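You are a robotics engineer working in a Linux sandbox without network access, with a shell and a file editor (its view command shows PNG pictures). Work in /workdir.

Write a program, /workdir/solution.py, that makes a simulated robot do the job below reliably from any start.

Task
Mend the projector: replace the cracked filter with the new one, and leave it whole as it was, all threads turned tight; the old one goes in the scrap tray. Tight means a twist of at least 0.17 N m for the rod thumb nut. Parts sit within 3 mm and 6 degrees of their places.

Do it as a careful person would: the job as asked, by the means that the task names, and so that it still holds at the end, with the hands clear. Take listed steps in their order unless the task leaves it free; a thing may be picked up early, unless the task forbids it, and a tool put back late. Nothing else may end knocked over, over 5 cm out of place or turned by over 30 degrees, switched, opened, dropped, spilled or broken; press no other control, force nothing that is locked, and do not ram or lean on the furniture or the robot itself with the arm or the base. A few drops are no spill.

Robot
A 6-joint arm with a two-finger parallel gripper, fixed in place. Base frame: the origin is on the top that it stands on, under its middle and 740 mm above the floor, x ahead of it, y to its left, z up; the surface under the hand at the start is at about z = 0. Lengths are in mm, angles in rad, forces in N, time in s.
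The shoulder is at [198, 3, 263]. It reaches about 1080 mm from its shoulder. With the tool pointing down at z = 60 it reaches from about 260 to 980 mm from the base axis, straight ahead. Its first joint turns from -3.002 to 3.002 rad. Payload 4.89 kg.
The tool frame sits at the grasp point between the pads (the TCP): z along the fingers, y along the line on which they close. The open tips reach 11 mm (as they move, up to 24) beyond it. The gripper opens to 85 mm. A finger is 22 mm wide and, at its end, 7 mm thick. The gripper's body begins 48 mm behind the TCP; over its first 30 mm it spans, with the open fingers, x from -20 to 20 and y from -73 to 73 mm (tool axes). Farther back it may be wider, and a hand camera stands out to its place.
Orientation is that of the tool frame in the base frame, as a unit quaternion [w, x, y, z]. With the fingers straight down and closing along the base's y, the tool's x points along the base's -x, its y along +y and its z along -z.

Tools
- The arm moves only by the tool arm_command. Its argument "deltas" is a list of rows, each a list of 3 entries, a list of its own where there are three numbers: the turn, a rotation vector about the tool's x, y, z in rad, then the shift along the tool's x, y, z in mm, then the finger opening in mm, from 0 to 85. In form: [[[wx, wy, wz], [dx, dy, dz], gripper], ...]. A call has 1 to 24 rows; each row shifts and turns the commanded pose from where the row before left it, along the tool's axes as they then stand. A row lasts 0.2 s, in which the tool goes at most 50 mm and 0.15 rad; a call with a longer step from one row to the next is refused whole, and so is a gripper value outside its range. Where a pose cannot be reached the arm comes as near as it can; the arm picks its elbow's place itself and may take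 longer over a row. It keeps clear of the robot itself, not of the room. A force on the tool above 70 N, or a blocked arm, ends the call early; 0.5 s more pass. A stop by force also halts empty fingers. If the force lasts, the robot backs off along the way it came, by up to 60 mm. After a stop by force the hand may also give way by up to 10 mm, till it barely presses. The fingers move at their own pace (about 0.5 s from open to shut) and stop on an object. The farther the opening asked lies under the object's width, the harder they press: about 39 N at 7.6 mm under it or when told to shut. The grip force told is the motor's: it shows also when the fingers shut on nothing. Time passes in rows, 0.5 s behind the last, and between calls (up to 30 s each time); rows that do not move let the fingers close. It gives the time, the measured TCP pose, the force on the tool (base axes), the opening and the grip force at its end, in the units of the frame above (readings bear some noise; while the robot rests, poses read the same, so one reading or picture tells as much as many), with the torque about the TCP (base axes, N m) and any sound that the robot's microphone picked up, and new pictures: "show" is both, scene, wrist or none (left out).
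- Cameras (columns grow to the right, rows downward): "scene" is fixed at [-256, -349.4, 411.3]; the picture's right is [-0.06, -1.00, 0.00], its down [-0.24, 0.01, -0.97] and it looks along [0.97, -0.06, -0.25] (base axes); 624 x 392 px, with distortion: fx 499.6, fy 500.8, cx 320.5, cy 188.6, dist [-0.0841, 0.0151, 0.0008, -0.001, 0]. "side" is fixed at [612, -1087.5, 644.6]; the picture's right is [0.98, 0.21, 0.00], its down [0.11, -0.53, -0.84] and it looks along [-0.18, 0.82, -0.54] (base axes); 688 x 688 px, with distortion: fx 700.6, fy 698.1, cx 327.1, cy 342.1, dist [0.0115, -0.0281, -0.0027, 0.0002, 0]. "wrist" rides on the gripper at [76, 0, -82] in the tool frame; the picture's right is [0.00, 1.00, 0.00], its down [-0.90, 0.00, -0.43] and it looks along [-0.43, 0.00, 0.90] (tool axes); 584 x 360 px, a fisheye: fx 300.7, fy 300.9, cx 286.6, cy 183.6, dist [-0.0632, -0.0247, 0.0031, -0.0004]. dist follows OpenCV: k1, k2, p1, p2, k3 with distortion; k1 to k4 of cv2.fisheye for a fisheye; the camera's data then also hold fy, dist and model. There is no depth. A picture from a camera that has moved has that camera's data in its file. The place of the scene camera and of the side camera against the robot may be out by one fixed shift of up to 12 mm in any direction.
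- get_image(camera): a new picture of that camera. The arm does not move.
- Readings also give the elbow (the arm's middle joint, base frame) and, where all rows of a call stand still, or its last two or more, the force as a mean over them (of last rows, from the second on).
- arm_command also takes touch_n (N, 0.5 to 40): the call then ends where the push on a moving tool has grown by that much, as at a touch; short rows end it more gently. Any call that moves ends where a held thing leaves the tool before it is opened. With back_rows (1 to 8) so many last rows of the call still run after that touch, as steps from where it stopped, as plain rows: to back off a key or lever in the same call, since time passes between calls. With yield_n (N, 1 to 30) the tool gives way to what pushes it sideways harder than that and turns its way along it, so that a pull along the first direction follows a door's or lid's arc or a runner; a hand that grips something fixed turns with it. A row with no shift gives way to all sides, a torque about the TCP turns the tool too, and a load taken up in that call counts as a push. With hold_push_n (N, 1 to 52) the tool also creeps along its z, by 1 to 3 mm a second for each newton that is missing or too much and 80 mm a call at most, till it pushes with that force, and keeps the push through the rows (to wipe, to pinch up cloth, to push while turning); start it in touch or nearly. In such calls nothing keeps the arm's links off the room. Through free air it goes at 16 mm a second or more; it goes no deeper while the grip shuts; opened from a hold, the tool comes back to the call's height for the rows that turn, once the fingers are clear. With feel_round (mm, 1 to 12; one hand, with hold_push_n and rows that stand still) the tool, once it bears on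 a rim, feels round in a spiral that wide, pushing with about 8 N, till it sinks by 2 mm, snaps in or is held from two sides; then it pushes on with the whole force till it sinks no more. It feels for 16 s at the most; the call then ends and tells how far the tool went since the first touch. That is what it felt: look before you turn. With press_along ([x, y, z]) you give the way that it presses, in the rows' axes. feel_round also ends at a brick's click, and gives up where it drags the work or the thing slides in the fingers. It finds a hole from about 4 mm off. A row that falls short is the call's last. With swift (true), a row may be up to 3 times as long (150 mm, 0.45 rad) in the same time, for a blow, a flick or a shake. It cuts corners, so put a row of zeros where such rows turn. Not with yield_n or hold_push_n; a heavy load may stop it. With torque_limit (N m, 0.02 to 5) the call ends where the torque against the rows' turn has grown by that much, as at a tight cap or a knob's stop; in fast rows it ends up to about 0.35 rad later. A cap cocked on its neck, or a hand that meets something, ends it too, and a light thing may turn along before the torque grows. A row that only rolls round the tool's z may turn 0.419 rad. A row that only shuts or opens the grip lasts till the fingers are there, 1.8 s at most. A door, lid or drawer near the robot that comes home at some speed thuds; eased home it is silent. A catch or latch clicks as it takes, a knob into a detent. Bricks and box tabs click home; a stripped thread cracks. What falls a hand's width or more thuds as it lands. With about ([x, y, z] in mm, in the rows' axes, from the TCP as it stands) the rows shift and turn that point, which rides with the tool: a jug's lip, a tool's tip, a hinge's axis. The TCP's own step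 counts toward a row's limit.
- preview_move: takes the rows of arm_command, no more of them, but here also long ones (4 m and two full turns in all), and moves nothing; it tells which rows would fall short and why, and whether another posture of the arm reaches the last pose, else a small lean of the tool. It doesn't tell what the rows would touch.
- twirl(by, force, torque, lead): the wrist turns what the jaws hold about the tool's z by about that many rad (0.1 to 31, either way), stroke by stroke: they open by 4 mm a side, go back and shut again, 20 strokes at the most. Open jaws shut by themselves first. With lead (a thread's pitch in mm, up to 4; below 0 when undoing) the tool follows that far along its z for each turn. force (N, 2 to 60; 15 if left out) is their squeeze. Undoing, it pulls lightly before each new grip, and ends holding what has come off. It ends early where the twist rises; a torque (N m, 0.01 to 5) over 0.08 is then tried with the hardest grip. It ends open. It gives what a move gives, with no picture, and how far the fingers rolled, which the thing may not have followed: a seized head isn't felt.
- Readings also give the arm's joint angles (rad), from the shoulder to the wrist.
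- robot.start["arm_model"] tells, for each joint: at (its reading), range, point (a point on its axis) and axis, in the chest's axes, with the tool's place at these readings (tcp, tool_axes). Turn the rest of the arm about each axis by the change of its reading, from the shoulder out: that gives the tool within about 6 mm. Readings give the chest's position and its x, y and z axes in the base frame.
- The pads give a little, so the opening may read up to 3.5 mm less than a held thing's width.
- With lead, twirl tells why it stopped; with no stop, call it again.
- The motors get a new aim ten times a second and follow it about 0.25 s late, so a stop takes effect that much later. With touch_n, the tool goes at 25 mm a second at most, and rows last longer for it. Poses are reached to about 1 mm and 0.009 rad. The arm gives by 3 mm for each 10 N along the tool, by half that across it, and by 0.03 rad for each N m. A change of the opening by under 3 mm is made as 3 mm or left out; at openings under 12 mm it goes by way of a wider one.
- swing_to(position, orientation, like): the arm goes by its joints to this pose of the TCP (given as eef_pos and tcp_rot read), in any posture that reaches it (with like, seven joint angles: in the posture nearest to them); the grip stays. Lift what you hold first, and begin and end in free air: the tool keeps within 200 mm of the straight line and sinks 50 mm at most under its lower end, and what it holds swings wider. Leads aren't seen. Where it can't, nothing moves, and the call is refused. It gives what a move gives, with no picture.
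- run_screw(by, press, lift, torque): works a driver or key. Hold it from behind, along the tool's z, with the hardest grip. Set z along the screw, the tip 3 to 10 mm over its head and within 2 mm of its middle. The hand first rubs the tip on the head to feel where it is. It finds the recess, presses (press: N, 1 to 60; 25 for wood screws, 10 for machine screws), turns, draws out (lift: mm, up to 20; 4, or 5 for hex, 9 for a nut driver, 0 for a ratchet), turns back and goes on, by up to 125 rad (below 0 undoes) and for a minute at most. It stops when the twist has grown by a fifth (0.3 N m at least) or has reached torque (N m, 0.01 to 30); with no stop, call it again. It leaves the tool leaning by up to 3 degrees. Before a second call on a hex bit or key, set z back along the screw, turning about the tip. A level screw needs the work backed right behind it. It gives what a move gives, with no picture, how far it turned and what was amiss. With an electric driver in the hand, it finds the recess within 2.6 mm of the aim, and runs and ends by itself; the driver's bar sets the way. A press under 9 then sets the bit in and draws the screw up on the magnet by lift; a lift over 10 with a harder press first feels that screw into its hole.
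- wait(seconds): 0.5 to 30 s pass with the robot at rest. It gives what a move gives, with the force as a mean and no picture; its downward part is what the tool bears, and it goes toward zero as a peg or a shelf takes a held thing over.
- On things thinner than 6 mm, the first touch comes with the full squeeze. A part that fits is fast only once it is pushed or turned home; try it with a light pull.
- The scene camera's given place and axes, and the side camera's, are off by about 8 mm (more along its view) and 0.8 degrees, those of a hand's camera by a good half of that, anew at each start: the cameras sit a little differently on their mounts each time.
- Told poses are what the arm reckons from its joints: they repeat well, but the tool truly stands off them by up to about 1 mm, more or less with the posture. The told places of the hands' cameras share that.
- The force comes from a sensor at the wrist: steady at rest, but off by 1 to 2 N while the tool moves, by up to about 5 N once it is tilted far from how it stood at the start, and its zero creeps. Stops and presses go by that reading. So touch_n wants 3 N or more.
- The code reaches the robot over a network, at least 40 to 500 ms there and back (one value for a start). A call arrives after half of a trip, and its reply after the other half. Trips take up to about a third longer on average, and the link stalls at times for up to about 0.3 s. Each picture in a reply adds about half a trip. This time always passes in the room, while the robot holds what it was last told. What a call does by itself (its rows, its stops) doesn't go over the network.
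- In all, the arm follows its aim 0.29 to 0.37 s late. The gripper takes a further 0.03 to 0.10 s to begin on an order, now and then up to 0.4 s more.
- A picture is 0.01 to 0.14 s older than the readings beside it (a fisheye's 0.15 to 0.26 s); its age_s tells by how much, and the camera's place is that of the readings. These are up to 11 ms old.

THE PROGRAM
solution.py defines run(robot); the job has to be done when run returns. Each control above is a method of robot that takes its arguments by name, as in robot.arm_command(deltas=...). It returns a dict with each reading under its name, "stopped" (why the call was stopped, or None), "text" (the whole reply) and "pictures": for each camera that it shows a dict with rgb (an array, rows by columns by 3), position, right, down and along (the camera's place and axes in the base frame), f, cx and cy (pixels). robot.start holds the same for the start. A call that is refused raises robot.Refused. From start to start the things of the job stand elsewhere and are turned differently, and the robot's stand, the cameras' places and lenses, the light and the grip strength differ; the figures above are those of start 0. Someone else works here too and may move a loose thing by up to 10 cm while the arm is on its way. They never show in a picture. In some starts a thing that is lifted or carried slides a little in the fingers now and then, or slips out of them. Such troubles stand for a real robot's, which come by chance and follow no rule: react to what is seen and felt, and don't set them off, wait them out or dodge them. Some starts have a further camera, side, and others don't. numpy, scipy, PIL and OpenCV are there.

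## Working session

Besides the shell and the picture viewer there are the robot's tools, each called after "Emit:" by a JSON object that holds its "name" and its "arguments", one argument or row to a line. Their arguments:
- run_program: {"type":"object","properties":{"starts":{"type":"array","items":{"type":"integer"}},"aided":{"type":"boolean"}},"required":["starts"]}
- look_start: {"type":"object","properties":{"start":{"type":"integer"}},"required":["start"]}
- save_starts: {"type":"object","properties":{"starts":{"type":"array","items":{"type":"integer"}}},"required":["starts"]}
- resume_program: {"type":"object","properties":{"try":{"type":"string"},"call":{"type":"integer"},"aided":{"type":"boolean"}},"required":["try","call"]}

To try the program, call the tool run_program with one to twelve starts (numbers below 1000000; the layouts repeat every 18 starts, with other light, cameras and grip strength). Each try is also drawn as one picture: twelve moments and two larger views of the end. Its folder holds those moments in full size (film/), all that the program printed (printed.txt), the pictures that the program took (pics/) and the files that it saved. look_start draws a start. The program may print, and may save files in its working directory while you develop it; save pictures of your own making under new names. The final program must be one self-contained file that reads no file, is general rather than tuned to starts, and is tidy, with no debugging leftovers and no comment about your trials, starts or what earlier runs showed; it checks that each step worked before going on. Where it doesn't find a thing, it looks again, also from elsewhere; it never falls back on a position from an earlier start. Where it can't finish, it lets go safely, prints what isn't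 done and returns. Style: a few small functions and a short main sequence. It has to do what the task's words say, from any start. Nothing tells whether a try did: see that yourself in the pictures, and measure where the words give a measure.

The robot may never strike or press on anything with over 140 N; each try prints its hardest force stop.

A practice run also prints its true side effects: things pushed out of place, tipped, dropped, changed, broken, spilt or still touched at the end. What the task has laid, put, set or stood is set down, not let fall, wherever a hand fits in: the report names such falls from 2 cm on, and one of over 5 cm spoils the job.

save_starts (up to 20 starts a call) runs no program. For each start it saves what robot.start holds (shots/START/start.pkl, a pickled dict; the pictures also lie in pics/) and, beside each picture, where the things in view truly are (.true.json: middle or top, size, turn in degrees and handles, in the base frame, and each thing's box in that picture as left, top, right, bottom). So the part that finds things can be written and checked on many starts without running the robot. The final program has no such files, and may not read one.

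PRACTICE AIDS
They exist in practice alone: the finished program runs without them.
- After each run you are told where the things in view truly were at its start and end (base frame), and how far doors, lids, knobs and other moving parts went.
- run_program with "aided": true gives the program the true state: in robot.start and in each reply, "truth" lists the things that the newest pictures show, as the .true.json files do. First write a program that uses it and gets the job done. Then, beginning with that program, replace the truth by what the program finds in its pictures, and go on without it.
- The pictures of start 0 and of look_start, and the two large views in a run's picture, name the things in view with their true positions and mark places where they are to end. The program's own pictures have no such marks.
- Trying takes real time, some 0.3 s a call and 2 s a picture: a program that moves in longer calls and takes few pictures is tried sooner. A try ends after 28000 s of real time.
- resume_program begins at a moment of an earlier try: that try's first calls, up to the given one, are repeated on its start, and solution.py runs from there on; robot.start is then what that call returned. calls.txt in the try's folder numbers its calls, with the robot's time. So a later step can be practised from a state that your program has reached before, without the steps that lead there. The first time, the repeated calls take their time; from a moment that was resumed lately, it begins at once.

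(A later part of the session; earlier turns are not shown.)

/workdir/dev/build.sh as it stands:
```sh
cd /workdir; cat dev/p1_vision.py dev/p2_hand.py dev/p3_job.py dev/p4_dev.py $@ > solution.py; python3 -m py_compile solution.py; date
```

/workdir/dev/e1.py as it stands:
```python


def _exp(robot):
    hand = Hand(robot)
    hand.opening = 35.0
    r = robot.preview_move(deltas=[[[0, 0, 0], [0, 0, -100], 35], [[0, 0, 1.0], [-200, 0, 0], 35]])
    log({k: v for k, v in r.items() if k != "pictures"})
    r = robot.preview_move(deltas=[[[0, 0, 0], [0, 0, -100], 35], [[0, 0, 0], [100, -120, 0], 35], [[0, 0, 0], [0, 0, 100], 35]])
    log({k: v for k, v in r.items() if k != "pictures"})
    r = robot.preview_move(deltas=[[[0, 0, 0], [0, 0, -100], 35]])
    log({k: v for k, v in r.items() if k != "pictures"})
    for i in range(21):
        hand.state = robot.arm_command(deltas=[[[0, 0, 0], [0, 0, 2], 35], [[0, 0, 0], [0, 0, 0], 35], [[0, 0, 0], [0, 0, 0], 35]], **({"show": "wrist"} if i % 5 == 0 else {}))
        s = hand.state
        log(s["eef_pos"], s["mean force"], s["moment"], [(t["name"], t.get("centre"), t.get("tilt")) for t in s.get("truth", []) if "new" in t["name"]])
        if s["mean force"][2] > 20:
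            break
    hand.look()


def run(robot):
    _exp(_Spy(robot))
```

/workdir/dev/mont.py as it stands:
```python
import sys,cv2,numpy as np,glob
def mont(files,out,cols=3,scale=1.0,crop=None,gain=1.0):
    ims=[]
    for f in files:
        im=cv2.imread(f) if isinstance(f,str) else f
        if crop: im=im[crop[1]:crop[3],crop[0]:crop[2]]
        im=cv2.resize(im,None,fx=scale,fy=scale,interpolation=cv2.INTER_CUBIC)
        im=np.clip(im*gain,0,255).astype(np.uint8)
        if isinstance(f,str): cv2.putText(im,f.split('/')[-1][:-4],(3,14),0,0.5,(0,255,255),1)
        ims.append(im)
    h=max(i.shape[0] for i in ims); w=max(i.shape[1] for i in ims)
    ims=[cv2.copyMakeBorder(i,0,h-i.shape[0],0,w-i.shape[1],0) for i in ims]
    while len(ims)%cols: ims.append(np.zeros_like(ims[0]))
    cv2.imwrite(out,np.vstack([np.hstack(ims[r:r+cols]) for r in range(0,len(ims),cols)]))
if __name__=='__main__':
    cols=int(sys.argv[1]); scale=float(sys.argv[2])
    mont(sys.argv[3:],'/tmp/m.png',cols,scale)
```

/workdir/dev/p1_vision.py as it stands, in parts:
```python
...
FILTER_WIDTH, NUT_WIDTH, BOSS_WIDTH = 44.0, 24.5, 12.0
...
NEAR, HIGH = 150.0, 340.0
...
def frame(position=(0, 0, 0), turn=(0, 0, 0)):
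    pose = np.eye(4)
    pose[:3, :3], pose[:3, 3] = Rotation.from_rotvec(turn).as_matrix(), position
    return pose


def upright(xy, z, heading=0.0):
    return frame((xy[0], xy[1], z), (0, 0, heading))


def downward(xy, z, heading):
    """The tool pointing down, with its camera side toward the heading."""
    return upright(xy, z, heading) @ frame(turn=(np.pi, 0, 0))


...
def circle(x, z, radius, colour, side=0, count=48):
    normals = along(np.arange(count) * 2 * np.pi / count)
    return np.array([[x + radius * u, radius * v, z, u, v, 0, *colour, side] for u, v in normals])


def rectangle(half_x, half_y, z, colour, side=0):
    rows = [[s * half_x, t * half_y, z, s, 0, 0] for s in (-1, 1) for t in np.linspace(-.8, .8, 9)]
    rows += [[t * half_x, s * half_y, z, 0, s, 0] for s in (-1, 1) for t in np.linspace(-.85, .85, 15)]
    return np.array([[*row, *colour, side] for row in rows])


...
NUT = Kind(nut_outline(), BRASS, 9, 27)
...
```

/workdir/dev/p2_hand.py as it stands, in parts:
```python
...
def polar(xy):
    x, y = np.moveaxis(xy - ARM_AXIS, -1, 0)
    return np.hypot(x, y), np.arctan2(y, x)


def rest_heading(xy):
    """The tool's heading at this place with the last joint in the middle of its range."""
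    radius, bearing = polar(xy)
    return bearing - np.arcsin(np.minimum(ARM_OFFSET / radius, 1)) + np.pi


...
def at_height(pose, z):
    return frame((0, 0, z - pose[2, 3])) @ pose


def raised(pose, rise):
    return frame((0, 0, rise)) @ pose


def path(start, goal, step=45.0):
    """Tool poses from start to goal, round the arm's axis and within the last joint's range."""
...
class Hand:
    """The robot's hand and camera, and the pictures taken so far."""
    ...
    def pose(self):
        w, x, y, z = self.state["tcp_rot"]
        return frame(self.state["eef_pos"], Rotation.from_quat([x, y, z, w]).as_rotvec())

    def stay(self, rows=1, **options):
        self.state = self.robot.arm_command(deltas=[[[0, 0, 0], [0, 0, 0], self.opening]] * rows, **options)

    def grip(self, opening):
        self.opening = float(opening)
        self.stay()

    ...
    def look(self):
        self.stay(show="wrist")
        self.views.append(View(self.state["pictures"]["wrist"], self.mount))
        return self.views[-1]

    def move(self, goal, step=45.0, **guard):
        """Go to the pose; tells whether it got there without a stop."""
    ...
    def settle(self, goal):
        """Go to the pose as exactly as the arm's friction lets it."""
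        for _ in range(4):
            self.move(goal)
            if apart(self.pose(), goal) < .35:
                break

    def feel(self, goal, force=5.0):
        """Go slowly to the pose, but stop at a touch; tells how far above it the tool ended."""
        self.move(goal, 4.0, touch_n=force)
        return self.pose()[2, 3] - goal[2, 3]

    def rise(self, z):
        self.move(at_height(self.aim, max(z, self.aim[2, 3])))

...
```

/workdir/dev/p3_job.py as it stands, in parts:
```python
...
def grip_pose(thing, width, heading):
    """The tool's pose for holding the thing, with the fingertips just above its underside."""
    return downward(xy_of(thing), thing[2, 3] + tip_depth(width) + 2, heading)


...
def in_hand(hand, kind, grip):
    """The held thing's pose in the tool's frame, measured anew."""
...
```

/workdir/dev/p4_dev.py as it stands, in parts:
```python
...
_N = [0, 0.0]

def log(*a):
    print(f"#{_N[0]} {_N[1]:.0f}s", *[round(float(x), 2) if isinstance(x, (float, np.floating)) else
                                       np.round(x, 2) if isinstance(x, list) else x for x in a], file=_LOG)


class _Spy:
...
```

```bash
cd /workdir; cut -c1-1200 runs/006_start10/log.txt; python3 - <<'EOF'
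s=open('dev/p4_dev.py').read()
s=s.replace('''def log(*a):
    print(f"#{_N[0]} {_N[1]:.0f}s", *[round(float(x), 2) if isinstance(x, (float, np.floating)) else
                                       np.round(x, 2) if isinstance(x, list) else x for x in a], file=_LOG)
''','''def _fmt(x):
    if isinstance(x, (float, np.floating)):
        return round(float(x), 2)
    if isinstance(x, (list, tuple)):
        return [_fmt(v) for v in x]
    return x


def log(*a):
    print(f"#{_N[0]} {_N[1]:.0f}s", *[_fmt(x) for x in a], file=_LOG)
''')
open('dev/p4_dev.py','w').write(s)
EOF
sh dev/build.sh dev/e1.py
```

```text
#1 0s {'stopped': None, 'text': 'every row is in reach', 'every row is in reach': '', 'truth': [{'name': 'grating plate', 'centre': [158.0, -385.0, 49.0], 'size': [84.0, 44.0, 18.0], 'yaw': -90.0, 'tilt': 0, 'foot_top_z': [40.0, 58.0]}, {'name': 'lens plate', 'centre': [158.0, -385.0, 67.0], 'size': [84.0, 44.0, 18.0], 'yaw': -90.0, 'tilt': 0, 'foot_top_z': [58.0, 76.0]}, {'name': 'new filter', 'centre': [158.0, -385.0, 125.0], 'size': [84.0, 44.0, 18.0], 'yaw': 90.0, 'tilt': 0, 'foot_top_z': [116.0, 134.0]}, {'name': 'rod thumb nut', 'centre': [76.0, -324.0, 8.0], 'size': [25.0, 25.0, 15.0], 'yaw': 84.0, 'tilt': 0, 'foot_top_z': [0.0, 15.0]}, {'name': 'rod thumb nut', 'centre': [148.0, -568.0, 8.0], 'size': [25.0, 25.0, 15.0], 'yaw': -81.0, 'tilt': 0, 'foot_top_z': [0.0, 15.0]}, {'name': 'cracked filter', 'centre': [56.0, -494.0, 13.0], 'size': [84.0, 44.0, 18.0], 'yaw': -138.0, 'tilt': 0, 'foot_top_z': [4.0, 22.0]}, {'name': 'scrap tray', 'top': [57.0, -490.0, 4.0], 'size': [119.0, 89.0], 'yaw': 42.0}, {'name': 'projector leaflet', 'centre': [339.0, -382.0, 133.0], 'size': [420.0, 193.0, 265.0], 'yaw': -95.0, 'tilt': 0, 'foot_top_z': [0.0, 265.0]}, {'name': 'scrap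 tray', 'centre'
#2 0s {'stopped': None, 'text': "would fall short: row 2, 3 (row 2: the arm would meet the robot's body; short by 63.0 mm and 0.0 rad; no clear posture reaches the last pose from here; it does with the tool turned by [0.0, 0.262, 0.0] rad about the base axes)", 'would fall short': "row 2, 3 (row 2: the arm would meet the robot's body; short by 63.0 mm and 0.0 rad; no clear posture reaches the last pose from here; it does with the tool turned by [0.0, 0.262, 0.0] rad about the base axes)", 'truth': [{'name': 'grating plate', 'centre': [158.0, -385.0, 49.0], 'size': [84.0, 44.0, 18.0], 'yaw': -90.0, 'tilt': 0, 'foot_top_z': [40.0, 58.0]}, {'name': 'lens plate', 'centre': [158.0, -385.0, 67.0], 'size': [84.0, 44.0, 18.0], 'yaw': -90.0, 'tilt': 0, 'foot_top_z': [58.0, 76.0]}, {'name': 'new filter', 'centre': [158.0, -385.0, 125.0], 'size': [84.0, 44.0, 18.0], 'yaw': 90.0, 'tilt': 0, 'foot_top_z': [116.0, 134.0]}, {'name': 'rod thumb nut', 'centre': [76.0, -324.0, 8.0], 'size': [25.0, 25.0, 15.0], 'yaw': 84.0, 'tilt': 0, 'foot_top_z': [0.0, 15.0]}, {'name': 'rod thumb nut', 'centre': [148.0, -568.0, 8.0], 'size': [25.0, 25.0, 15.0], 'yaw': -81.0, 'tilt': 0, 'foot_top_z': [0.0, 15.0]}, {
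#3 0s {'stopped': None, 'text': 'every row is in reach', 'every row is in reach': '', 'truth': [{'name': 'grating plate', 'centre': [158.0, -385.0, 49.0], 'size': [84.0, 44.0, 18.0], 'yaw': -90.0, 'tilt': 0, 'foot_top_z': [40.0, 58.0]}, {'name': 'lens plate', 'centre': [158.0, -385.0, 67.0], 'size': [84.0, 44.0, 18.0], 'yaw': -90.0, 'tilt': 0, 'foot_top_z': [58.0, 76.0]}, {'name': 'new filter', 'centre': [158.0, -385.0, 125.0], 'size': [84.0, 44.0, 18.0], 'yaw': 90.0, 'tilt': 0, 'foot_top_z': [116.0, 134.0]}, {'name': 'rod thumb nut', 'centre': [76.0, -324.0, 8.0], 'size': [25.0, 25.0, 15.0], 'yaw': 84.0, 'tilt': 0, 'foot_top_z': [0.0, 15.0]}, {'name': 'rod thumb nut', 'centre': [148.0, -568.0, 8.0], 'size': [25.0, 25.0, 15.0], 'yaw': -81.0, 'tilt': 0, 'foot_top_z': [0.0, 15.0]}, {'name': 'cracked filter', 'centre': [56.0, -494.0, 13.0], 'size': [84.0, 44.0, 18.0], 'yaw': -138.0, 'tilt': 0, 'foot_top_z': [4.0, 22.0]}, {'name': 'scrap tray', 'top': [57.0, -490.0, 4.0], 'size': [119.0, 89.0], 'yaw': 42.0}, {'name': 'projector leaflet', 'centre': [339.0, -382.0, 133.0], 'size': [420.0, 193.0, 265.0], 'yaw': -95.0, 'tilt': 0, 'foot_top_z': [0.0, 265.0]}, {'name': 'scrap tray', 'centre'
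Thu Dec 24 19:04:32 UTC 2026
```

Emit:
{"name": "resume_program", "arguments": {
  "try": "005_start10",
  "call": 109,
  "aided": true
}}

```text
start 10: the program ran to its end; ended at 602 s after 25 calls; force stops 0; side effects: filter plate is still touched; picture: runs/007_start10/film.png
truly, at the start (base frame, mm): grating plate middle [158.0, -385.0, 49.0], turned -90.0 degrees; lens plate middle [158.0, -385.0, 67.0], turned -90.0 degrees; new filter middle [189.0, -658.0, 9.0], turned 12.0 degrees; rod thumb nut middle [158.0, -351.0, 101.0], turned -90.0 degrees; rod thumb nut middle [158.0, -419.0, 101.0], turned -90.0 degrees; cracked filter middle [158.0, -385.0, 85.0], turned -90.0 degrees; scrap tray top [57.0, -490.0, 4.0], turned 42.0 degrees; scrap tray middle [57.0, -490.0, 11.0], turned 42.0 degrees
truly, at the end (base frame, mm): grating plate middle [158.0, -385.0, 49.0], turned -90.0 degrees; lens plate middle [158.0, -385.0, 67.0], turned -90.0 degrees; new filter middle [158.0, -385.0, 85.0], turned 90.0 degrees; rod thumb nut middle [76.0, -324.0, 8.0], turned 84.0 degrees; rod thumb nut middle [148.0, -568.0, 8.0], turned -81.0 degrees; cracked filter middle [56.0, -494.0, 13.0], turned -138.0 degrees; scrap tray top [57.0, -490.0, 4.0], turned 42.0 degrees; projector leaflet middle [339.0, -382.0, 133.0], turned -95.0 degrees; scrap tray middle [57.0, -490.0, 11.0], turned 42.0 degrees; red plug middle [278.0, -100.0, 8.0], turned -90.0 degrees; green plug middle [280.0, -53.0, 8.0], turned -90.0 degrees; yellow plug middle [280.0, -6.0, 8.0], turned -90.0 degrees
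```

```bash
cd /workdir; tail -n +4 runs/007_start10/log.txt | cut -c1-200
```

```text
#4 574s [157.8, -384.8, 138.5] [-0.71, 0.23, -0.93] [-0.05, -0.08, 0.03] [['new filter', [158.0, -385.0, 123.0], 0]]
#5 576s [158.0, -384.7, 136.2] [-0.27, 0.05, -0.88] [-0.01, -0.03, 0.01] [['new filter', [158.0, -385.0, 121.0], 0]]
#6 577s [158.1, -384.6, 134.5] [-0.43, 0.1, -0.52] [0.0, -0.04, 0.03] [['new filter', [158.0, -385.0, 119.0], 0]]
#7 578s [158.1, -384.7, 132.2] [-0.39, 0.1, -0.66] [-0.03, -0.03, 0.02] [['new filter', [158.0, -385.0, 117.0], 0]]
#8 580s [158.0, -384.6, 130.5] [-0.41, -0.04, -0.7] [0.03, -0.03, 0.03] [['new filter', [158.0, -385.0, 115.0], 0]]
#9 581s [158.1, -384.8, 128.1] [-0.41, -0.12, -0.55] [0.02, -0.05, 0.02] [['new filter', [158.0, -385.0, 112.0], 0]]
#10 582s [158.1, -384.7, 126.4] [-0.35, -0.14, -0.75] [0.03, -0.05, 0.02] [['new filter', [158.0, -385.0, 111.0], 0]]
#11 584s [158.2, -384.8, 124.6] [-0.21, 0.0, -0.75] [0.02, -0.06, 0.03] [['new filter', [158.0, -385.0, 109.0], 0]]
#12 585s [158.0, -384.8, 122.7] [-0.3, 0.0, -0.77] [-0.01, -0.02, 0.03] [['new filter', [158.0, -385.0, 107.0], 0]]
#13 586s [157.9, -384.7, 120.6] [-0.45, 0.19, -0.91] [-0.03, -0.03, 0.04] [['new filter', [158.0, -385.0, 105.0], 0]]
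#14 588s [158.1, -384.7, 118.1] [-0.43, 0.16, -0.7] [-0.04, -0.06, 0.02] [['new filter', [158.0, -385.0, 103.0], 0]]
#15 589s [158.2, -385.0, 116.9] [-0.37, -0.11, -0.5] [0.03, -0.06, 0.01] [['new filter', [158.0, -385.0, 101.0], 0]]
#16 590s [158.1, -384.8, 114.1] [-0.33, 0.47, -0.61] [-0.05, -0.03, 0.02] [['new filter', [158.0, -386.0, 99.0], 0]]
#17 592s [158.0, -384.9, 112.6] [-0.35, 0.68, -0.3] [-0.02, -0.05, 0.02] [['new filter', [158.0, -385.0, 97.0], 0]]
#18 593s [158.2, -384.6, 110.2] [-0.53, 0.03, -0.57] [-0.01, -0.07, 0.01] [['new filter', [158.0, -385.0, 95.0], 0]]
#19 594s [158.2, -384.9, 108.6] [-0.38, 0.06, -0.65] [0.0, -0.05, 0.04] [['new filter', [158.0, -385.0, 93.0], 0]]
#20 596s [158.1, -384.8, 106.3] [-0.32, 0.23, -0.57] [-0.01, -0.04, 0.03] [['new filter', [158.0, -385.0, 91.0], 0]]
#21 597s [158.2, -384.8, 104.5] [-0.12, 0.14, -0.75] [-0.04, 0.01, 0.02] [['new filter', [158.0, -385.0, 89.0], 0]]
#22 598s [158.1, -384.6, 102.2] [-0.33, 0.35, -0.64] [-0.09, -0.06, 0.02] [['new filter', [158.0, -385.0, 87.0], 0]]
#23 600s [158.3, -384.7, 100.5] [-0.72, -0.04, -0.48] [-0.03, -0.12, 0.02] [['new filter', [158.0, -385.0, 85.0], 0]]
#24 601s [158.3, -384.8, 100.5] [-0.66, 1.48, 5.69] [-0.21, -0.11, 0.01] [['new filter', [158.0, -385.0, 85.0], 0]]
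```

```bash
cd /workdir; cat tools_layout.py | head -50; export OMP_NUM_THREADS=1; python3 tools_layout.py 2>&1 | tail -5; ls /tmp/*.png
```

```text
import pickle,json,glob,sys
import numpy as np, cv2
for i in range(18):
    s=pickle.load(open(f'shots/{i}/start.pkl','rb'))
    print('----',i,s['eef_pos'], s['joint angles'])
    seen={}
    for c in s['pictures']:
        t=json.load(open(f'shots/{i}/pics/000_{c}.true.json'))
        for th in t['things']:
            key=(th['name'],tuple(th.get('centre',th.get('top'))))
            seen.setdefault(key,[th,[]])[1].append(c)
    for k,(th,cs) in seen.items():
        print('   ',k,th['size'],th['yaw'],th.get('tilt'),th.get('foot_top_z'),cs, {a:b for a,b in th.items() if a not in('name','centre','top','size','yaw','tilt','foot_top_z','box')})
    ('scrap tray', (658.0, 208.0, 4.0)) [119.0, 89.0] 178.0 None None ['scene', 'wrist', 'side'] {}
    ('red plug', (350.0, 228.0, 8.0)) [16.0, 15.0, 50.0] 0.0 90 [0.0, 15.0] ['scene', 'wrist', 'side'] {}
    ('green plug', (303.0, 229.0, 8.0)) [16.0, 15.0, 53.0] 0.0 90 [0.0, 15.0] ['scene', 'wrist', 'side'] {}
    ('yellow plug', (256.0, 229.0, 8.0)) [16.0, 15.0, 53.0] 0.0 90 [0.0, 15.0] ['scene', 'wrist', 'side'] {}
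    ('projector leaflet', (650.0, 404.0, 133.0)) [420.0, 193.0, 265.0] 2.0 0 [0.0, 265.0] ['scene', 'wrist', 'side'] {}
/tmp/m.png
/tmp/m2.png
/tmp/m_scene_0.png
/tmp/m_scene_1.png
/tmp/m_side_0.png
/tmp/m_side_1.png
/tmp/m_side_2.png
/tmp/m_wrist_0.png
/tmp/m_wrist_1.png
```

```bash
cd /workdir; cat > dev/lay.py <<'EOF'
import pickle,json
import numpy as np, cv2
tiles=[]
for i in range(18):
    s=pickle.load(open(f'shots/{i}/start.pkl','rb'))
    seen={}
    for c in s['pictures']:
        for th in json.load(open(f'shots/{i}/pics/000_{c}.true.json'))['things']:
            seen[(th['name'],tuple(th.get('centre',th.get('top'))))]=th
    im=np.full((350,330,3),255,np.uint8)
    P=lambda p:(int((p[0]+150)/4),int((600-p[1])/4))
    cv2.circle(im,P((60,0)),15,(0,0,0),1); cv2.circle(im,P((0,-140)),7,(0,0,0),-1)
    for r in (340,880): cv2.circle(im,P((60,0)),r//4,(200,200,200),1)
    for (n,c),th in seen.items():
        col={'new filter':(255,0,0),'cracked filter':(0,160,0),'scrap tray':(0,0,255),'projector leaflet':(120,120,120)}.get(n,(0,200,200))
        a=np.radians(th['yaw']); u=np.array([np.cos(a),np.sin(a)]); v=np.array([-u[1],u[0]])
        q=[P(np.array(c[:2])+sx*u*th['size'][0]/2+sy*v*th['size'][1]/2) for sx,sy in((1,1),(1,-1),(-1,-1),(-1,1))]
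        cv2.polylines(im,[np.array(q)],True,col,1)
    cv2.putText(im,str(i),(5,20),0,.7,(0,0,0),2); cv2.rectangle(im,(0,0),(329,349),(0,0,0),1)
    tiles.append(im)
cv2.imwrite('/tmp/m.png',np.vstack([np.hstack(tiles[r:r+6]) for r in (0,6,12)]))
EOF
python3 dev/lay.py
```

```text
(no output)
```

View /tmp/m.png

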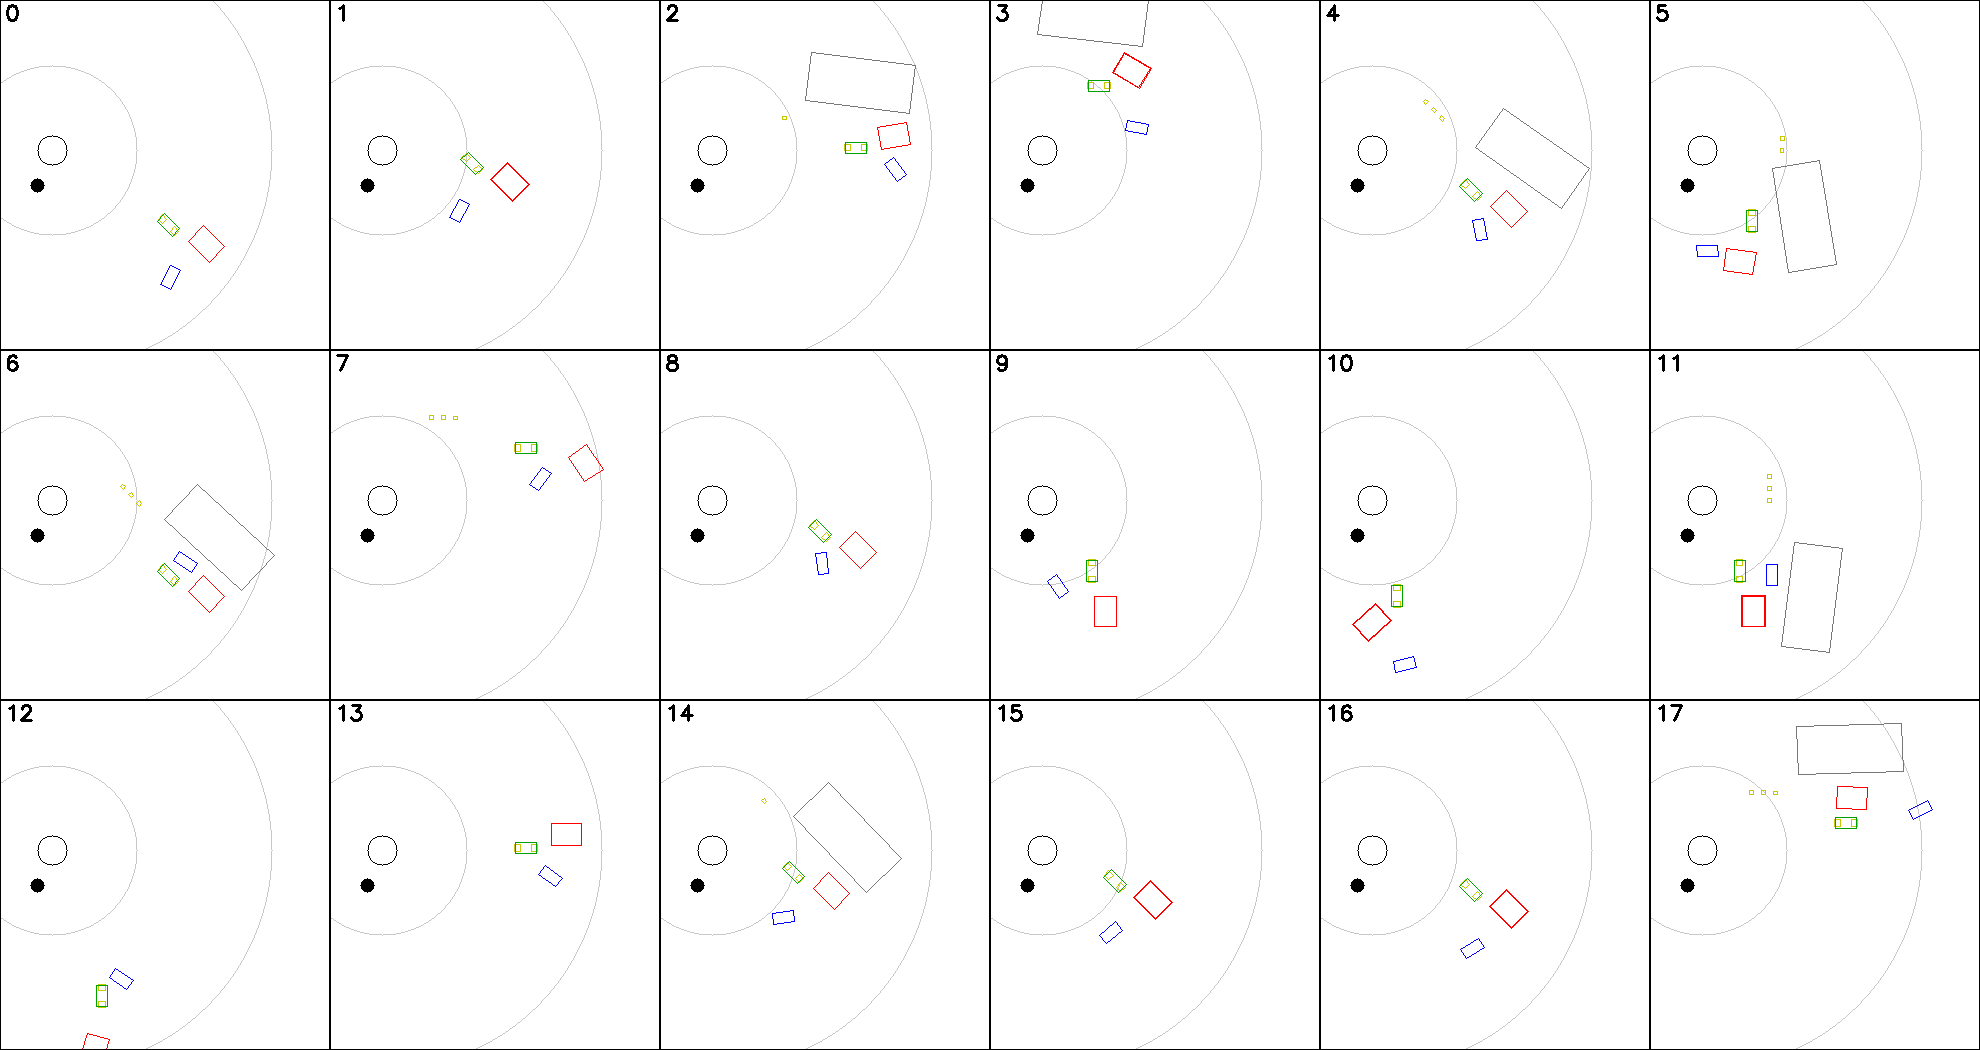

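```bash
cd /workdir; ls runs/005_start0/pics | grep png | tr '\n' ' '; python3 - <<'EOF'
import sys; sys.path.insert(0,'dev')
from mont import mont
import cv2,numpy as np,glob
a=cv2.imread('runs/005_start5/pics/145_wrist.png')[195:305,240:350]
b=cv2.imread('runs/005_start5/pics/137_wrist.png')[130:240,240:350]
fs=sorted(glob.glob('runs/005_start0/pics/*wrist.png'))
c=cv2.imread(fs[-1])[150:260,240:350]
d=cv2.imread('runs/005_start5/pics/155_wrist.png')[150:260,240:350]
e=cv2.imread('runs/005_start11/film/10_863s.png')[230:340,260:370]
f=cv2.imread('runs/005_start5/pics/155_wrist.png')[175:285,400:510]
mont([a,b,c,d,e,f],'/tmp/m.png',3,5,gain=1.4)
EOF
```

```text
000_scene.png 000_side.png 000_wrist.png 003_wrist.png 006_wrist.png 009_wrist.png 011_wrist.png 014_wrist.png 016_wrist.png 019_wrist.png 021_wrist.png 023_wrist.png 044_wrist.png 072_wrist.png 083_wrist.png 094_wrist.png 098_wrist.png 110_wrist.png 115_wrist.png 124_wrist.png 133_wrist.png 138_wrist.png 145_wrist.png 150_wrist.png 158_wrist.png 169_wrist.png 175_wrist.png 179_wrist.png 187_wrist.png 200_wrist.png 
```

View /tmp/m.png

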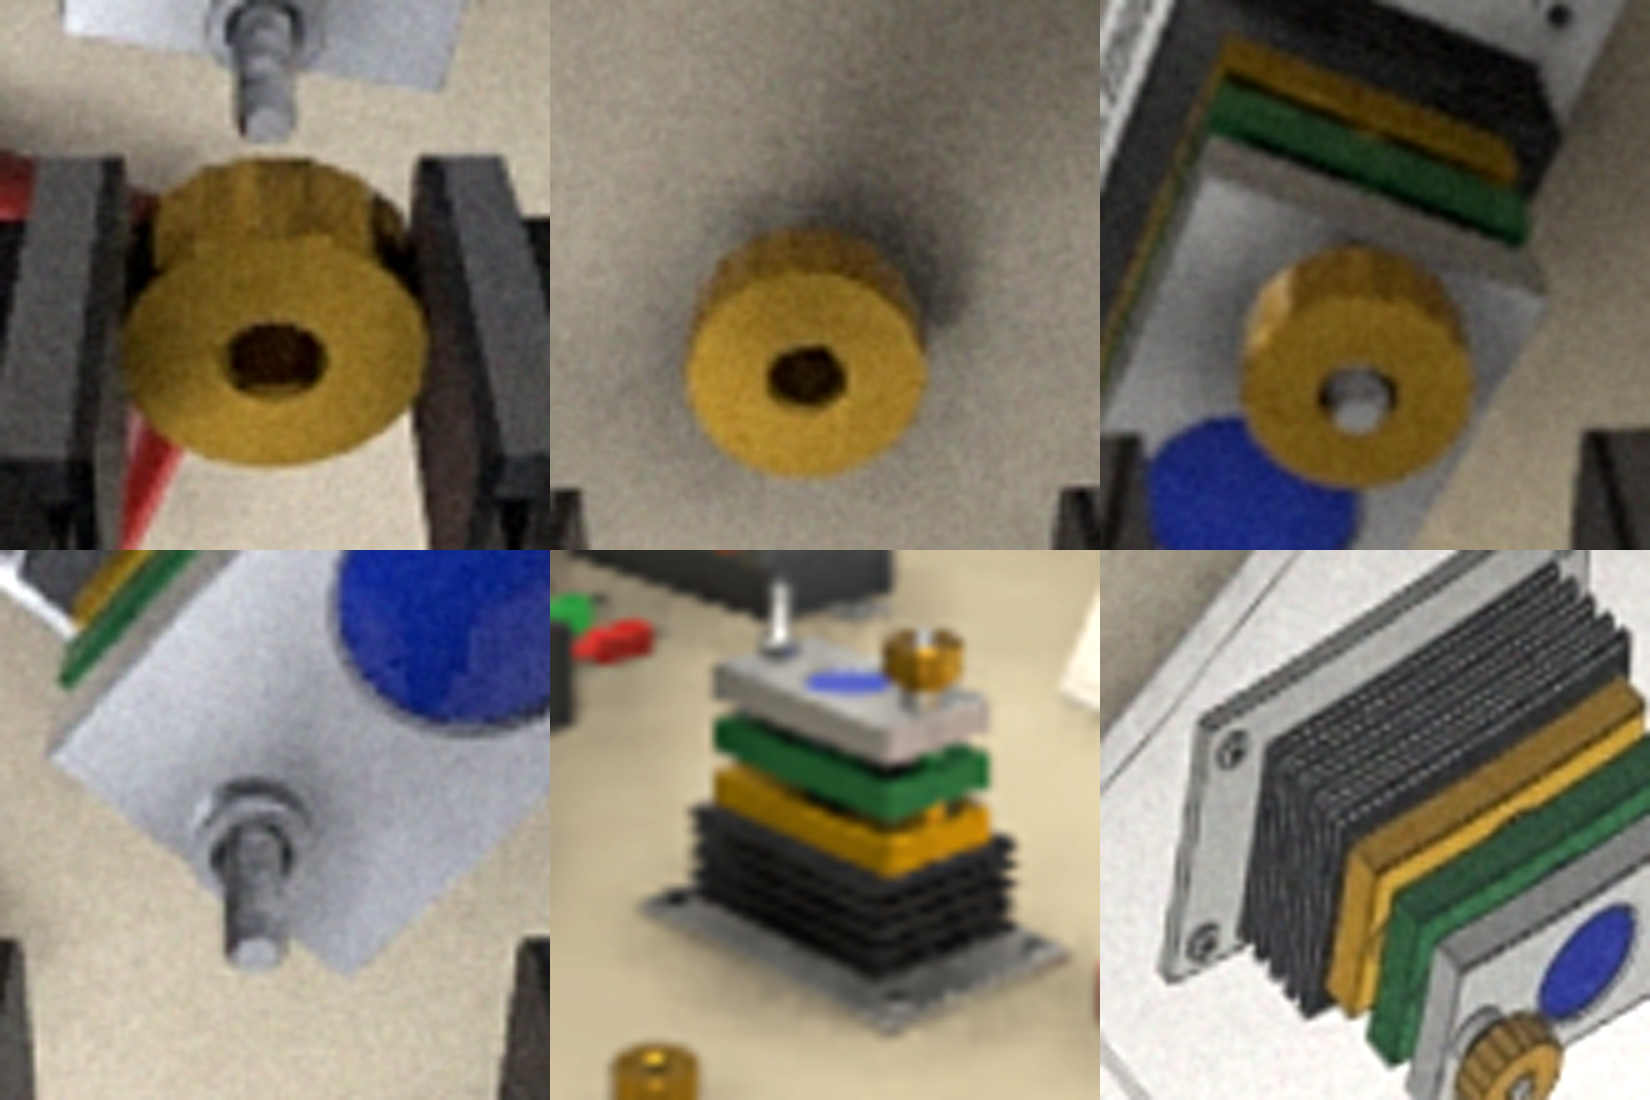

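```bash
cd /workdir; cat > dev/e2.py <<'EOF'


def _t(s, name="nut"):
    return [(t["centre"], t["yaw"], t.get("tilt")) for t in s.get("truth", []) if name in t["name"]]


def _exp(robot):
    hand = Hand(robot)
    hand.opening = 15.5
    hand.mount = np.array([-3.67, -1.16, 5.26, .00278, .0053, -.00055])
    top = hand.aim.copy()
    found = None
    for off in [(0, 0), (2, 0), (0, -2), (-2.5, 1.5), (0, 3.5), (1, 0), (-1, 0), (0, 1), (0, -1)]:
        start = top if found is None else frame((*off, 0)) @ at_height(found, top[2, 3])
        hand.settle(start)
        h = hand.feel(raised(start, -22), 5.0)
        log("off", off, "feel", h, hand.state["eef_pos"])
        if h > 10:
            hand.stay(hold_push_n=10, feel_round=4)
            hand.aim = hand.pose()
            log({k: v for k, v in hand.state.items() if k not in ("text", "truth", "pictures", "joint angles", "elbow", "chest axes", "chest position")})
        if found is None:
            found = hand.pose()
        hand.move(at_height(hand.aim, top[2, 3]), 6)
        log("   ", in_hand(hand, NUT, frame((-2, 0, 26.2)))[:3, 3])
    hand.rise(NEAR + 10)
    spot = np.array([300.0, -590.0])
    hand.move(downward(spot, NEAR + 10, rest_heading(spot)))
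    hand.look()
    hand.move(downward(spot, 70, polar(spot)[1] + np.pi + .8) @ frame(turn=(0, 1.3, 0)))
    hand.grip(40)
    hand.rise(150)
    hand.move(downward(spot, NEAR + 20, rest_heading(spot)))
    hand.look()
    log(_t(hand.state))
    log([t for t in hand.state["truth"] if "nut" in t["name"]])


def run(robot):
    _exp(_Spy(robot))
EOF
sh dev/build.sh dev/e2.py
```

```text
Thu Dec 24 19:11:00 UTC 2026
```

Emit:
{"name": "resume_program", "arguments": {
  "try": "005_start5",
  "call": 130,
  "aided": true
}}

```text
start 5: the program ran to its end; ended at 682 s after 62 calls; force stops 0; side effects: none; picture: runs/008_start5/film.png
truly, at the start (base frame, mm): grating plate middle [258.0, -285.0, 49.0], turned -90.0 degrees; lens plate middle [258.0, -285.0, 67.0], turned -90.0 degrees; new filter middle [80.0, -404.0, 9.0], turned -179.0 degrees; rod thumb nut middle [258.0, -251.0, 101.0], turned -90.0 degrees; rod thumb nut middle [258.0, -319.0, 101.0], turned -90.0 degrees; cracked filter middle [258.0, -285.0, 85.0], turned -90.0 degrees; scrap tray top [209.0, -445.0, 4.0], turned -8.0 degrees; projector leaflet middle [467.0, -266.0, 133.0], turned -81.0 degrees; red plug middle [378.0, 0.0, 8.0], turned -90.0 degrees; green plug middle [379.0, 47.0, 8.0], turned -90.0 degrees
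truly, at the end (base frame, mm): grating plate middle [258.0, -285.0, 49.0], turned -90.0 degrees; lens plate middle [258.0, -285.0, 67.0], turned -90.0 degrees; new filter middle [258.0, -285.0, 85.0], turned -90.0 degrees; rod thumb nut middle [148.0, -333.0, 8.0], turned -110.0 degrees; rod thumb nut middle [311.0, -595.0, 8.0], turned 167.0 degrees; cracked filter middle [210.0, -446.0, 13.0], turned -8.0 degrees; scrap tray top [209.0, -445.0, 4.0], turned -8.0 degrees; scrap tray middle [209.0, -445.0, 11.0], turned -8.0 degrees; projector leaflet middle [467.0, -266.0, 133.0], turned -81.0 degrees
```

```bash
cd /workdir; grep -v "in hand" runs/008_start5/log.txt | cut -c1-600
```

```text
#2 580s off [0, 0] feel 4.6 [257.6, -317.4, 125.1]
#4 582s     [-1.98  0.27 26.2 ]
#9 587s off [2, 0] feel 15.2 [258.6, -317.4, 135.7]
#10 596s STOP stopped in row 1: it sank and bears again, or is held from two sides; the commanded pose is now the measured one [257.6, -317.5, 124.9]
#10 596s {'stopped': 'stopped in row 1: it sank and bears again, or is held from two sides; the commanded pose is now the measured one', 'clock': 595.6, 'eef_pos': [257.6, -317.5, 124.9], 'tcp_rot': [0.005, 0.633, 0.774, -0.003], 'wrist_force': [1.6, -0.5, 0.2], 'mean force': [-1.43, 0.62, 5.88], 'moment': [0.07, 0.12, 0.03], 'grip_width': 24.4, 'finger_force': 41.7, "joints allow a turn about the tool's z of": [2.967, -2.967], 'the tool went since the first touch': [-0.2, 0.0, -0.4], 'stopped in row 1': 'it sank and bears again, or is held from two sides; the commanded pose is now the measure
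#12 598s     [-2.16  0.49 26.2 ]
#17 603s off [0, -2] feel 16.3 [257.5, -319.4, 136.8]
#18 607s STOP stopped in row 1: it sank and bears again, or is held from two sides; the commanded pose is now the measured one [257.9, -317.6, 124.8]
#18 607s {'stopped': 'stopped in row 1: it sank and bears again, or is held from two sides; the commanded pose is now the measured one', 'clock': 606.8, 'eef_pos': [257.9, -317.6, 124.8], 'tcp_rot': [0.002, 0.636, 0.772, -0.004], 'wrist_force': [0.5, -0.8, 1.1], 'mean force': [0.91, 2.46, 6.0], 'moment': [0.06, 0.05, 0.06], 'grip_width': 24.4, 'finger_force': 40.8, "joints allow a turn about the tool's z of": [2.967, -2.967], 'the tool went since the first touch': [0.2, 1.9, -11.9], 'stopped in row 1': 'it sank and bears again, or is held from two sides; the commanded pose is now the measured 
#20 609s     [-2.25  0.25 26.2 ]
#22 611s off [-2.5, 1.5] feel 16.7 [255.1, -315.7, 137.2]
#23 616s STOP stopped in row 1: it sank and bears again, or is held from two sides; the commanded pose is now the measured one [257.6, -317.5, 124.7]
#23 616s {'stopped': 'stopped in row 1: it sank and bears again, or is held from two sides; the commanded pose is now the measured one', 'clock': 616.1, 'eef_pos': [257.6, -317.5, 124.7], 'tcp_rot': [0.004, 0.633, 0.774, -0.003], 'wrist_force': [0.8, -1.0, 1.4], 'mean force': [0.64, 0.02, 5.97], 'moment': [0.04, 0.1, 0.03], 'grip_width': 24.4, 'finger_force': 42.2, "joints allow a turn about the tool's z of": [2.967, -2.967], 'the tool went since the first touch': [2.7, -1.9, -12.5], 'stopped in row 1': 'it sank and bears again, or is held from two sides; the commanded pose is now the measured
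#25 618s     [-2.48  0.41 26.2 ]
#27 621s off [0, 3.5] feel 16.9 [257.8, -314.3, 137.4]
#28 626s STOP stopped in row 1: it sank and bears again, or is held from two sides; the commanded pose is now the measured one [257.6, -317.2, 124.8]
#28 626s {'stopped': 'stopped in row 1: it sank and bears again, or is held from two sides; the commanded pose is now the measured one', 'clock': 625.8, 'eef_pos': [257.6, -317.2, 124.8], 'tcp_rot': [0.006, 0.633, 0.774, -0.004], 'wrist_force': [1.2, -1.2, 0.9], 'mean force': [0.36, -0.16, 6.06], 'moment': [0.09, 0.2, 0.06], 'grip_width': 24.4, 'finger_force': 41.6, "joints allow a turn about the tool's z of": [2.967, -2.967], 'the tool went since the first touch': [-0.1, -3.0, -12.4], 'stopped in row 1': 'it sank and bears again, or is held from two sides; the commanded pose is now the measur
#30 628s     [-2.4   0.24 26.2 ]
#32 630s off [1, 0] feel 14.8 [258.3, -317.4, 135.3]
#33 636s STOP stopped in row 1: it sank and bears again, or is held from two sides; the commanded pose is now the measured one [257.9, -317.1, 124.5]
#33 636s {'stopped': 'stopped in row 1: it sank and bears again, or is held from two sides; the commanded pose is now the measured one', 'clock': 636.5, 'eef_pos': [257.9, -317.1, 124.5], 'tcp_rot': [0.004, 0.633, 0.774, -0.008], 'wrist_force': [0.0, -0.1, 1.0], 'mean force': [0.22, 1.06, 6.5], 'moment': [0.06, 0.07, 0.06], 'grip_width': 24.4, 'finger_force': 41.9, "joints allow a turn about the tool's z of": [2.967, -2.967], 'the tool went since the first touch': [0.1, 0.1, -0.2], 'stopped in row 1': 'it sank and bears again, or is held from two sides; the commanded pose is now the measured o
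#35 639s     [-2.53 -0.02 26.2 ]
#40 645s off [-1, 0] feel 3.8 [257.8, -317.3, 124.3]
#42 647s     [-2.66  0.56 26.2 ]
#47 653s off [0, 1] feel 4.0 [257.8, -317.2, 124.5]
#49 655s     [-2.74  0.24 26.2 ]
#51 658s off [0, -1] feel 15.6 [257.5, -318.0, 136.1]
#52 664s STOP stopped in row 1: it sank and bears again, or is held from two sides; the commanded pose is now the measured one [257.7, -317.3, 124.4]
#52 664s {'stopped': 'stopped in row 1: it sank and bears again, or is held from two sides; the commanded pose is now the measured one', 'clock': 664.1, 'eef_pos': [257.7, -317.3, 124.4], 'tcp_rot': [0.002, 0.633, 0.774, -0.004], 'wrist_force': [-0.2, -0.1, 1.7], 'mean force': [0.5, 1.71, 5.93], 'moment': [0.1, 0.05, 0.03], 'grip_width': 24.4, 'finger_force': 41.1, "joints allow a turn about the tool's z of": [2.967, -2.967], 'the tool went since the first touch': [0.0, 0.1, -0.1], 'stopped in row 1': 'it sank and bears again, or is held from two sides; the commanded pose is now the measured o
#54 666s     [-2.81  0.49 26.2 ]
#62 682s [[[148.0, -333.0, 8.0], -110.0, 0], [[311.0, -595.0, 8.0], 167.0, 180]]
#62 682s [{'name': 'rod thumb nut', 'centre': [148.0, -333.0, 8.0], 'size': [25.0, 25.0, 15.0], 'yaw': -110.0, 'tilt': 0, 'foot_top_z': [0.0, 15.0]}, {'name': 'rod thumb nut', 'centre': [311.0, -595.0, 8.0], 'size': [25.0, 25.0, 15.0], 'yaw': 167.0, 'tilt': 180, 'foot_top_z': [0.0, 15.0]}]
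```

```bash
cd /workdir; tail -3 runs/008_start5/calls.txt; ls runs/008_start5/pics | grep png | tr '\n' ' '; f=$(ls runs/008_start5/pics/*wrist.png | tail -1); python3 dev/mont.py 1 2.5 $f
```

```text
190 677.0 s arm_command
191 681.2 s arm_command
192 682.1 s arm_command
154_wrist.png 163_wrist.png 171_wrist.png 176_wrist.png 182_wrist.png 187_wrist.png 194_wrist.png 201_wrist.png 207_wrist.png 210_wrist.png 215_wrist.png 
```

View /tmp/m.png

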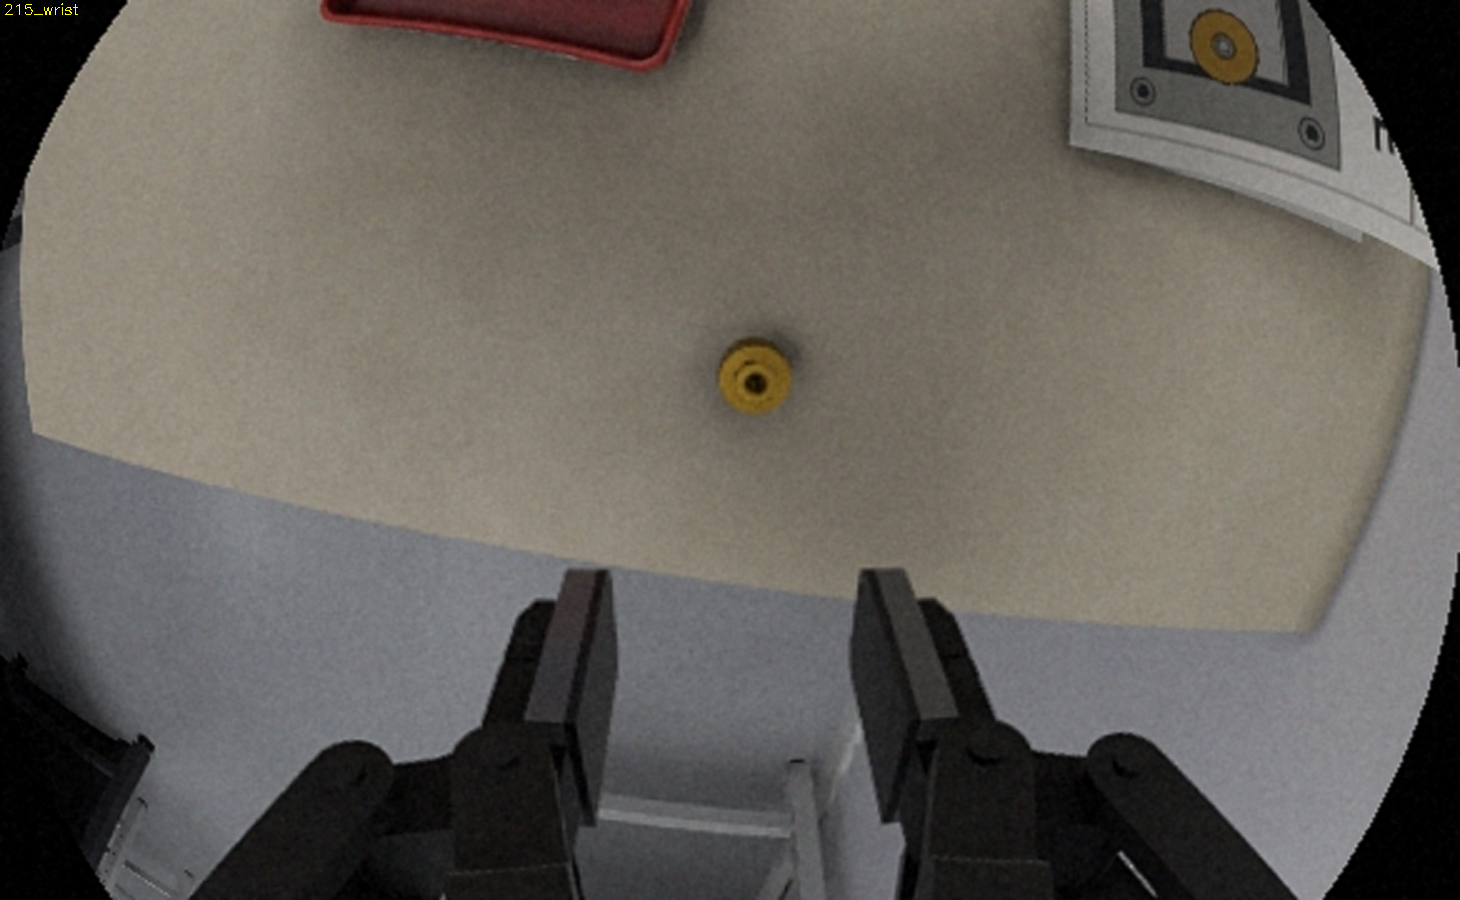

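```bash
cd /workdir; cat > dev/e3.py <<'EOF'


def _t(s, near):
    ts = [t for t in s.get("truth", []) if "nut" in t["name"]]
    t = min(ts, key=lambda t: np.linalg.norm(np.array(t["centre"][:2]) - near))
    log("truth", t)
    return t


def _exp(robot):
    hand = Hand(robot)
    hand.opening = 15.5
    hand.mount = np.array([-3.67, -1.16, 5.26, .00278, .0053, -.00055])
    hand.rise(NEAR + 10)
    spot = np.array([170.0, -580.0])
    rest = rest_heading(spot)
    hand.move(downward(spot, NEAR + 10, rest))
    hand.look()
    goal = grip_pose(upright(spot, 0), NUT_WIDTH, rest)
    hand.move(raised(goal, 15))
    hand.feel(raised(goal, -5))
    hand.grip(38)
    for state, h in (("up", 9.3), ("side", 12.25), ("down", 5.8), ("side", 12.25), ("up", 9.3)):
        hand.rise(90)
        hand.move(downward(spot, 170, rest))
        hand.look()
        t = _t(hand.state, spot)
        xy = np.array(t["centre"][:2])
        for turn, z, back in ((0, 70, 0), (1.3, 70, 0), (-1.3, 70, 0), (2.6, 70, 0), (0, 70, 45), (0.7, 120, -30)):
            hand.move(downward(xy, z, rest + turn) @ frame((-back, 0, 0)))
            hand.look()
        g = min(3.5, (h - 6.15) / .906)
        hold = frame((0, 0, g - 24.4))
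        take = downward(xy, h, rest) @ frame(turn=(0, -.44, 0)) @ hold
        hand.move(raised(take, 45))
        log(state, "take", hand.feel(take, 6), hand.state["joint angles"])
        hand.grip(15.5)
        log(hand.state["grip_width"])
        hand.rise(70)
        hand.look()
        put = downward(spot, 9, rest) @ frame(turn=(0, 1.05, 0)) @ hold
        hand.move(raised(put, 50))
        log("put", hand.feel(raised(put, -3), 4) - 3, hand.state["joint angles"], hand.state["elbow"])
        robot.get_image(camera="side") if "side" in robot.start["pictures"] else robot.get_image(camera="scene")
        hand.grip(38)
    hand.rise(90)
    hand.move(downward(spot, 170, rest))
    hand.look()
    t = _t(hand.state, spot)


def run(robot):
    _exp(_Spy(robot))
EOF
sh dev/build.sh dev/e3.py
```

```text
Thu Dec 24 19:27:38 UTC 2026
```

Emit:
{"name": "resume_program", "arguments": {
  "try": "005_start5",
  "call": 130,
  "aided": true
}}

```text
start 5: the program crashed; ended at 686 s after 59 calls; force stops 0; side effects: none; picture: runs/009_start5/film.png
truly, at the start (base frame, mm): grating plate middle [258.0, -285.0, 49.0], turned -90.0 degrees; lens plate middle [258.0, -285.0, 67.0], turned -90.0 degrees; new filter middle [80.0, -404.0, 9.0], turned -179.0 degrees; rod thumb nut middle [258.0, -251.0, 101.0], turned -90.0 degrees; rod thumb nut middle [258.0, -319.0, 101.0], turned -90.0 degrees; cracked filter middle [258.0, -285.0, 85.0], turned -90.0 degrees; scrap tray top [209.0, -445.0, 4.0], turned -8.0 degrees; projector leaflet middle [467.0, -266.0, 133.0], turned -81.0 degrees; red plug middle [378.0, 0.0, 8.0], turned -90.0 degrees; green plug middle [379.0, 47.0, 8.0], turned -90.0 degrees
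truly, at the end (base frame, mm): 
Traceback (most recent call last):
  File "solution.py", line 785, in run
    _exp(_Spy(robot))
    ~~~~^^^^^^^^^^^^^
  File "solution.py", line 759, in _exp
    t = _t(hand.state, spot)
  File "solution.py", line 737, in _t
    t = min(ts, key=lambda t: np.linalg.norm(np.array(t["centre"][:2]) - near))
ValueError: min() iterable argument is empty
```

```bash
cd /workdir; cut -c1-300 runs/009_start5/log.txt; grep -c . runs/009_start5/trace.txt; grep "out of reach" runs/009_start5/trace.txt | cut -c1-700; python3 dev/mont.py 4 0.8 $(ls runs/009_start5/pics/*.png | tail -12)
```

```text
#9 589s truth {'name': 'rod thumb nut', 'centre': [171.0, -583.0, 8.0], 'size': [25.0, 25.0, 15.0], 'yaw': -105.0, 'tilt': 0, 'foot_top_z': [0.0, 15.0]}
#24 622s up take 0.07 [-1.61, 0.71, 0.0, 2.17, 3.33, 1.58, -0.0]
#25 623s 24.8
#29 631s put 6.29 [-1.61, 1.23, 0.0, 0.79, 0.97, 1.57, -0.0] [50.1, -401.0, 404.2]
#34 637s truth {'name': 'rod thumb nut', 'centre': [170.0, -581.0, 13.0], 'size': [25.0, 25.0, 15.0], 'yaw': 177.0, 'tilt': 90, 'foot_top_z': [-2.0, 27.0]}
#49 670s side take 0.04 [-1.61, 0.7, 0.0, 2.19, 3.33, 1.57, -0.01]
#50 672s 24.4
#54 680s put 2.4 [-1.61, 1.24, 0.0, 0.79, 0.98, 1.57, 0.0] [50.0, -400.8, 401.8]
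114
```

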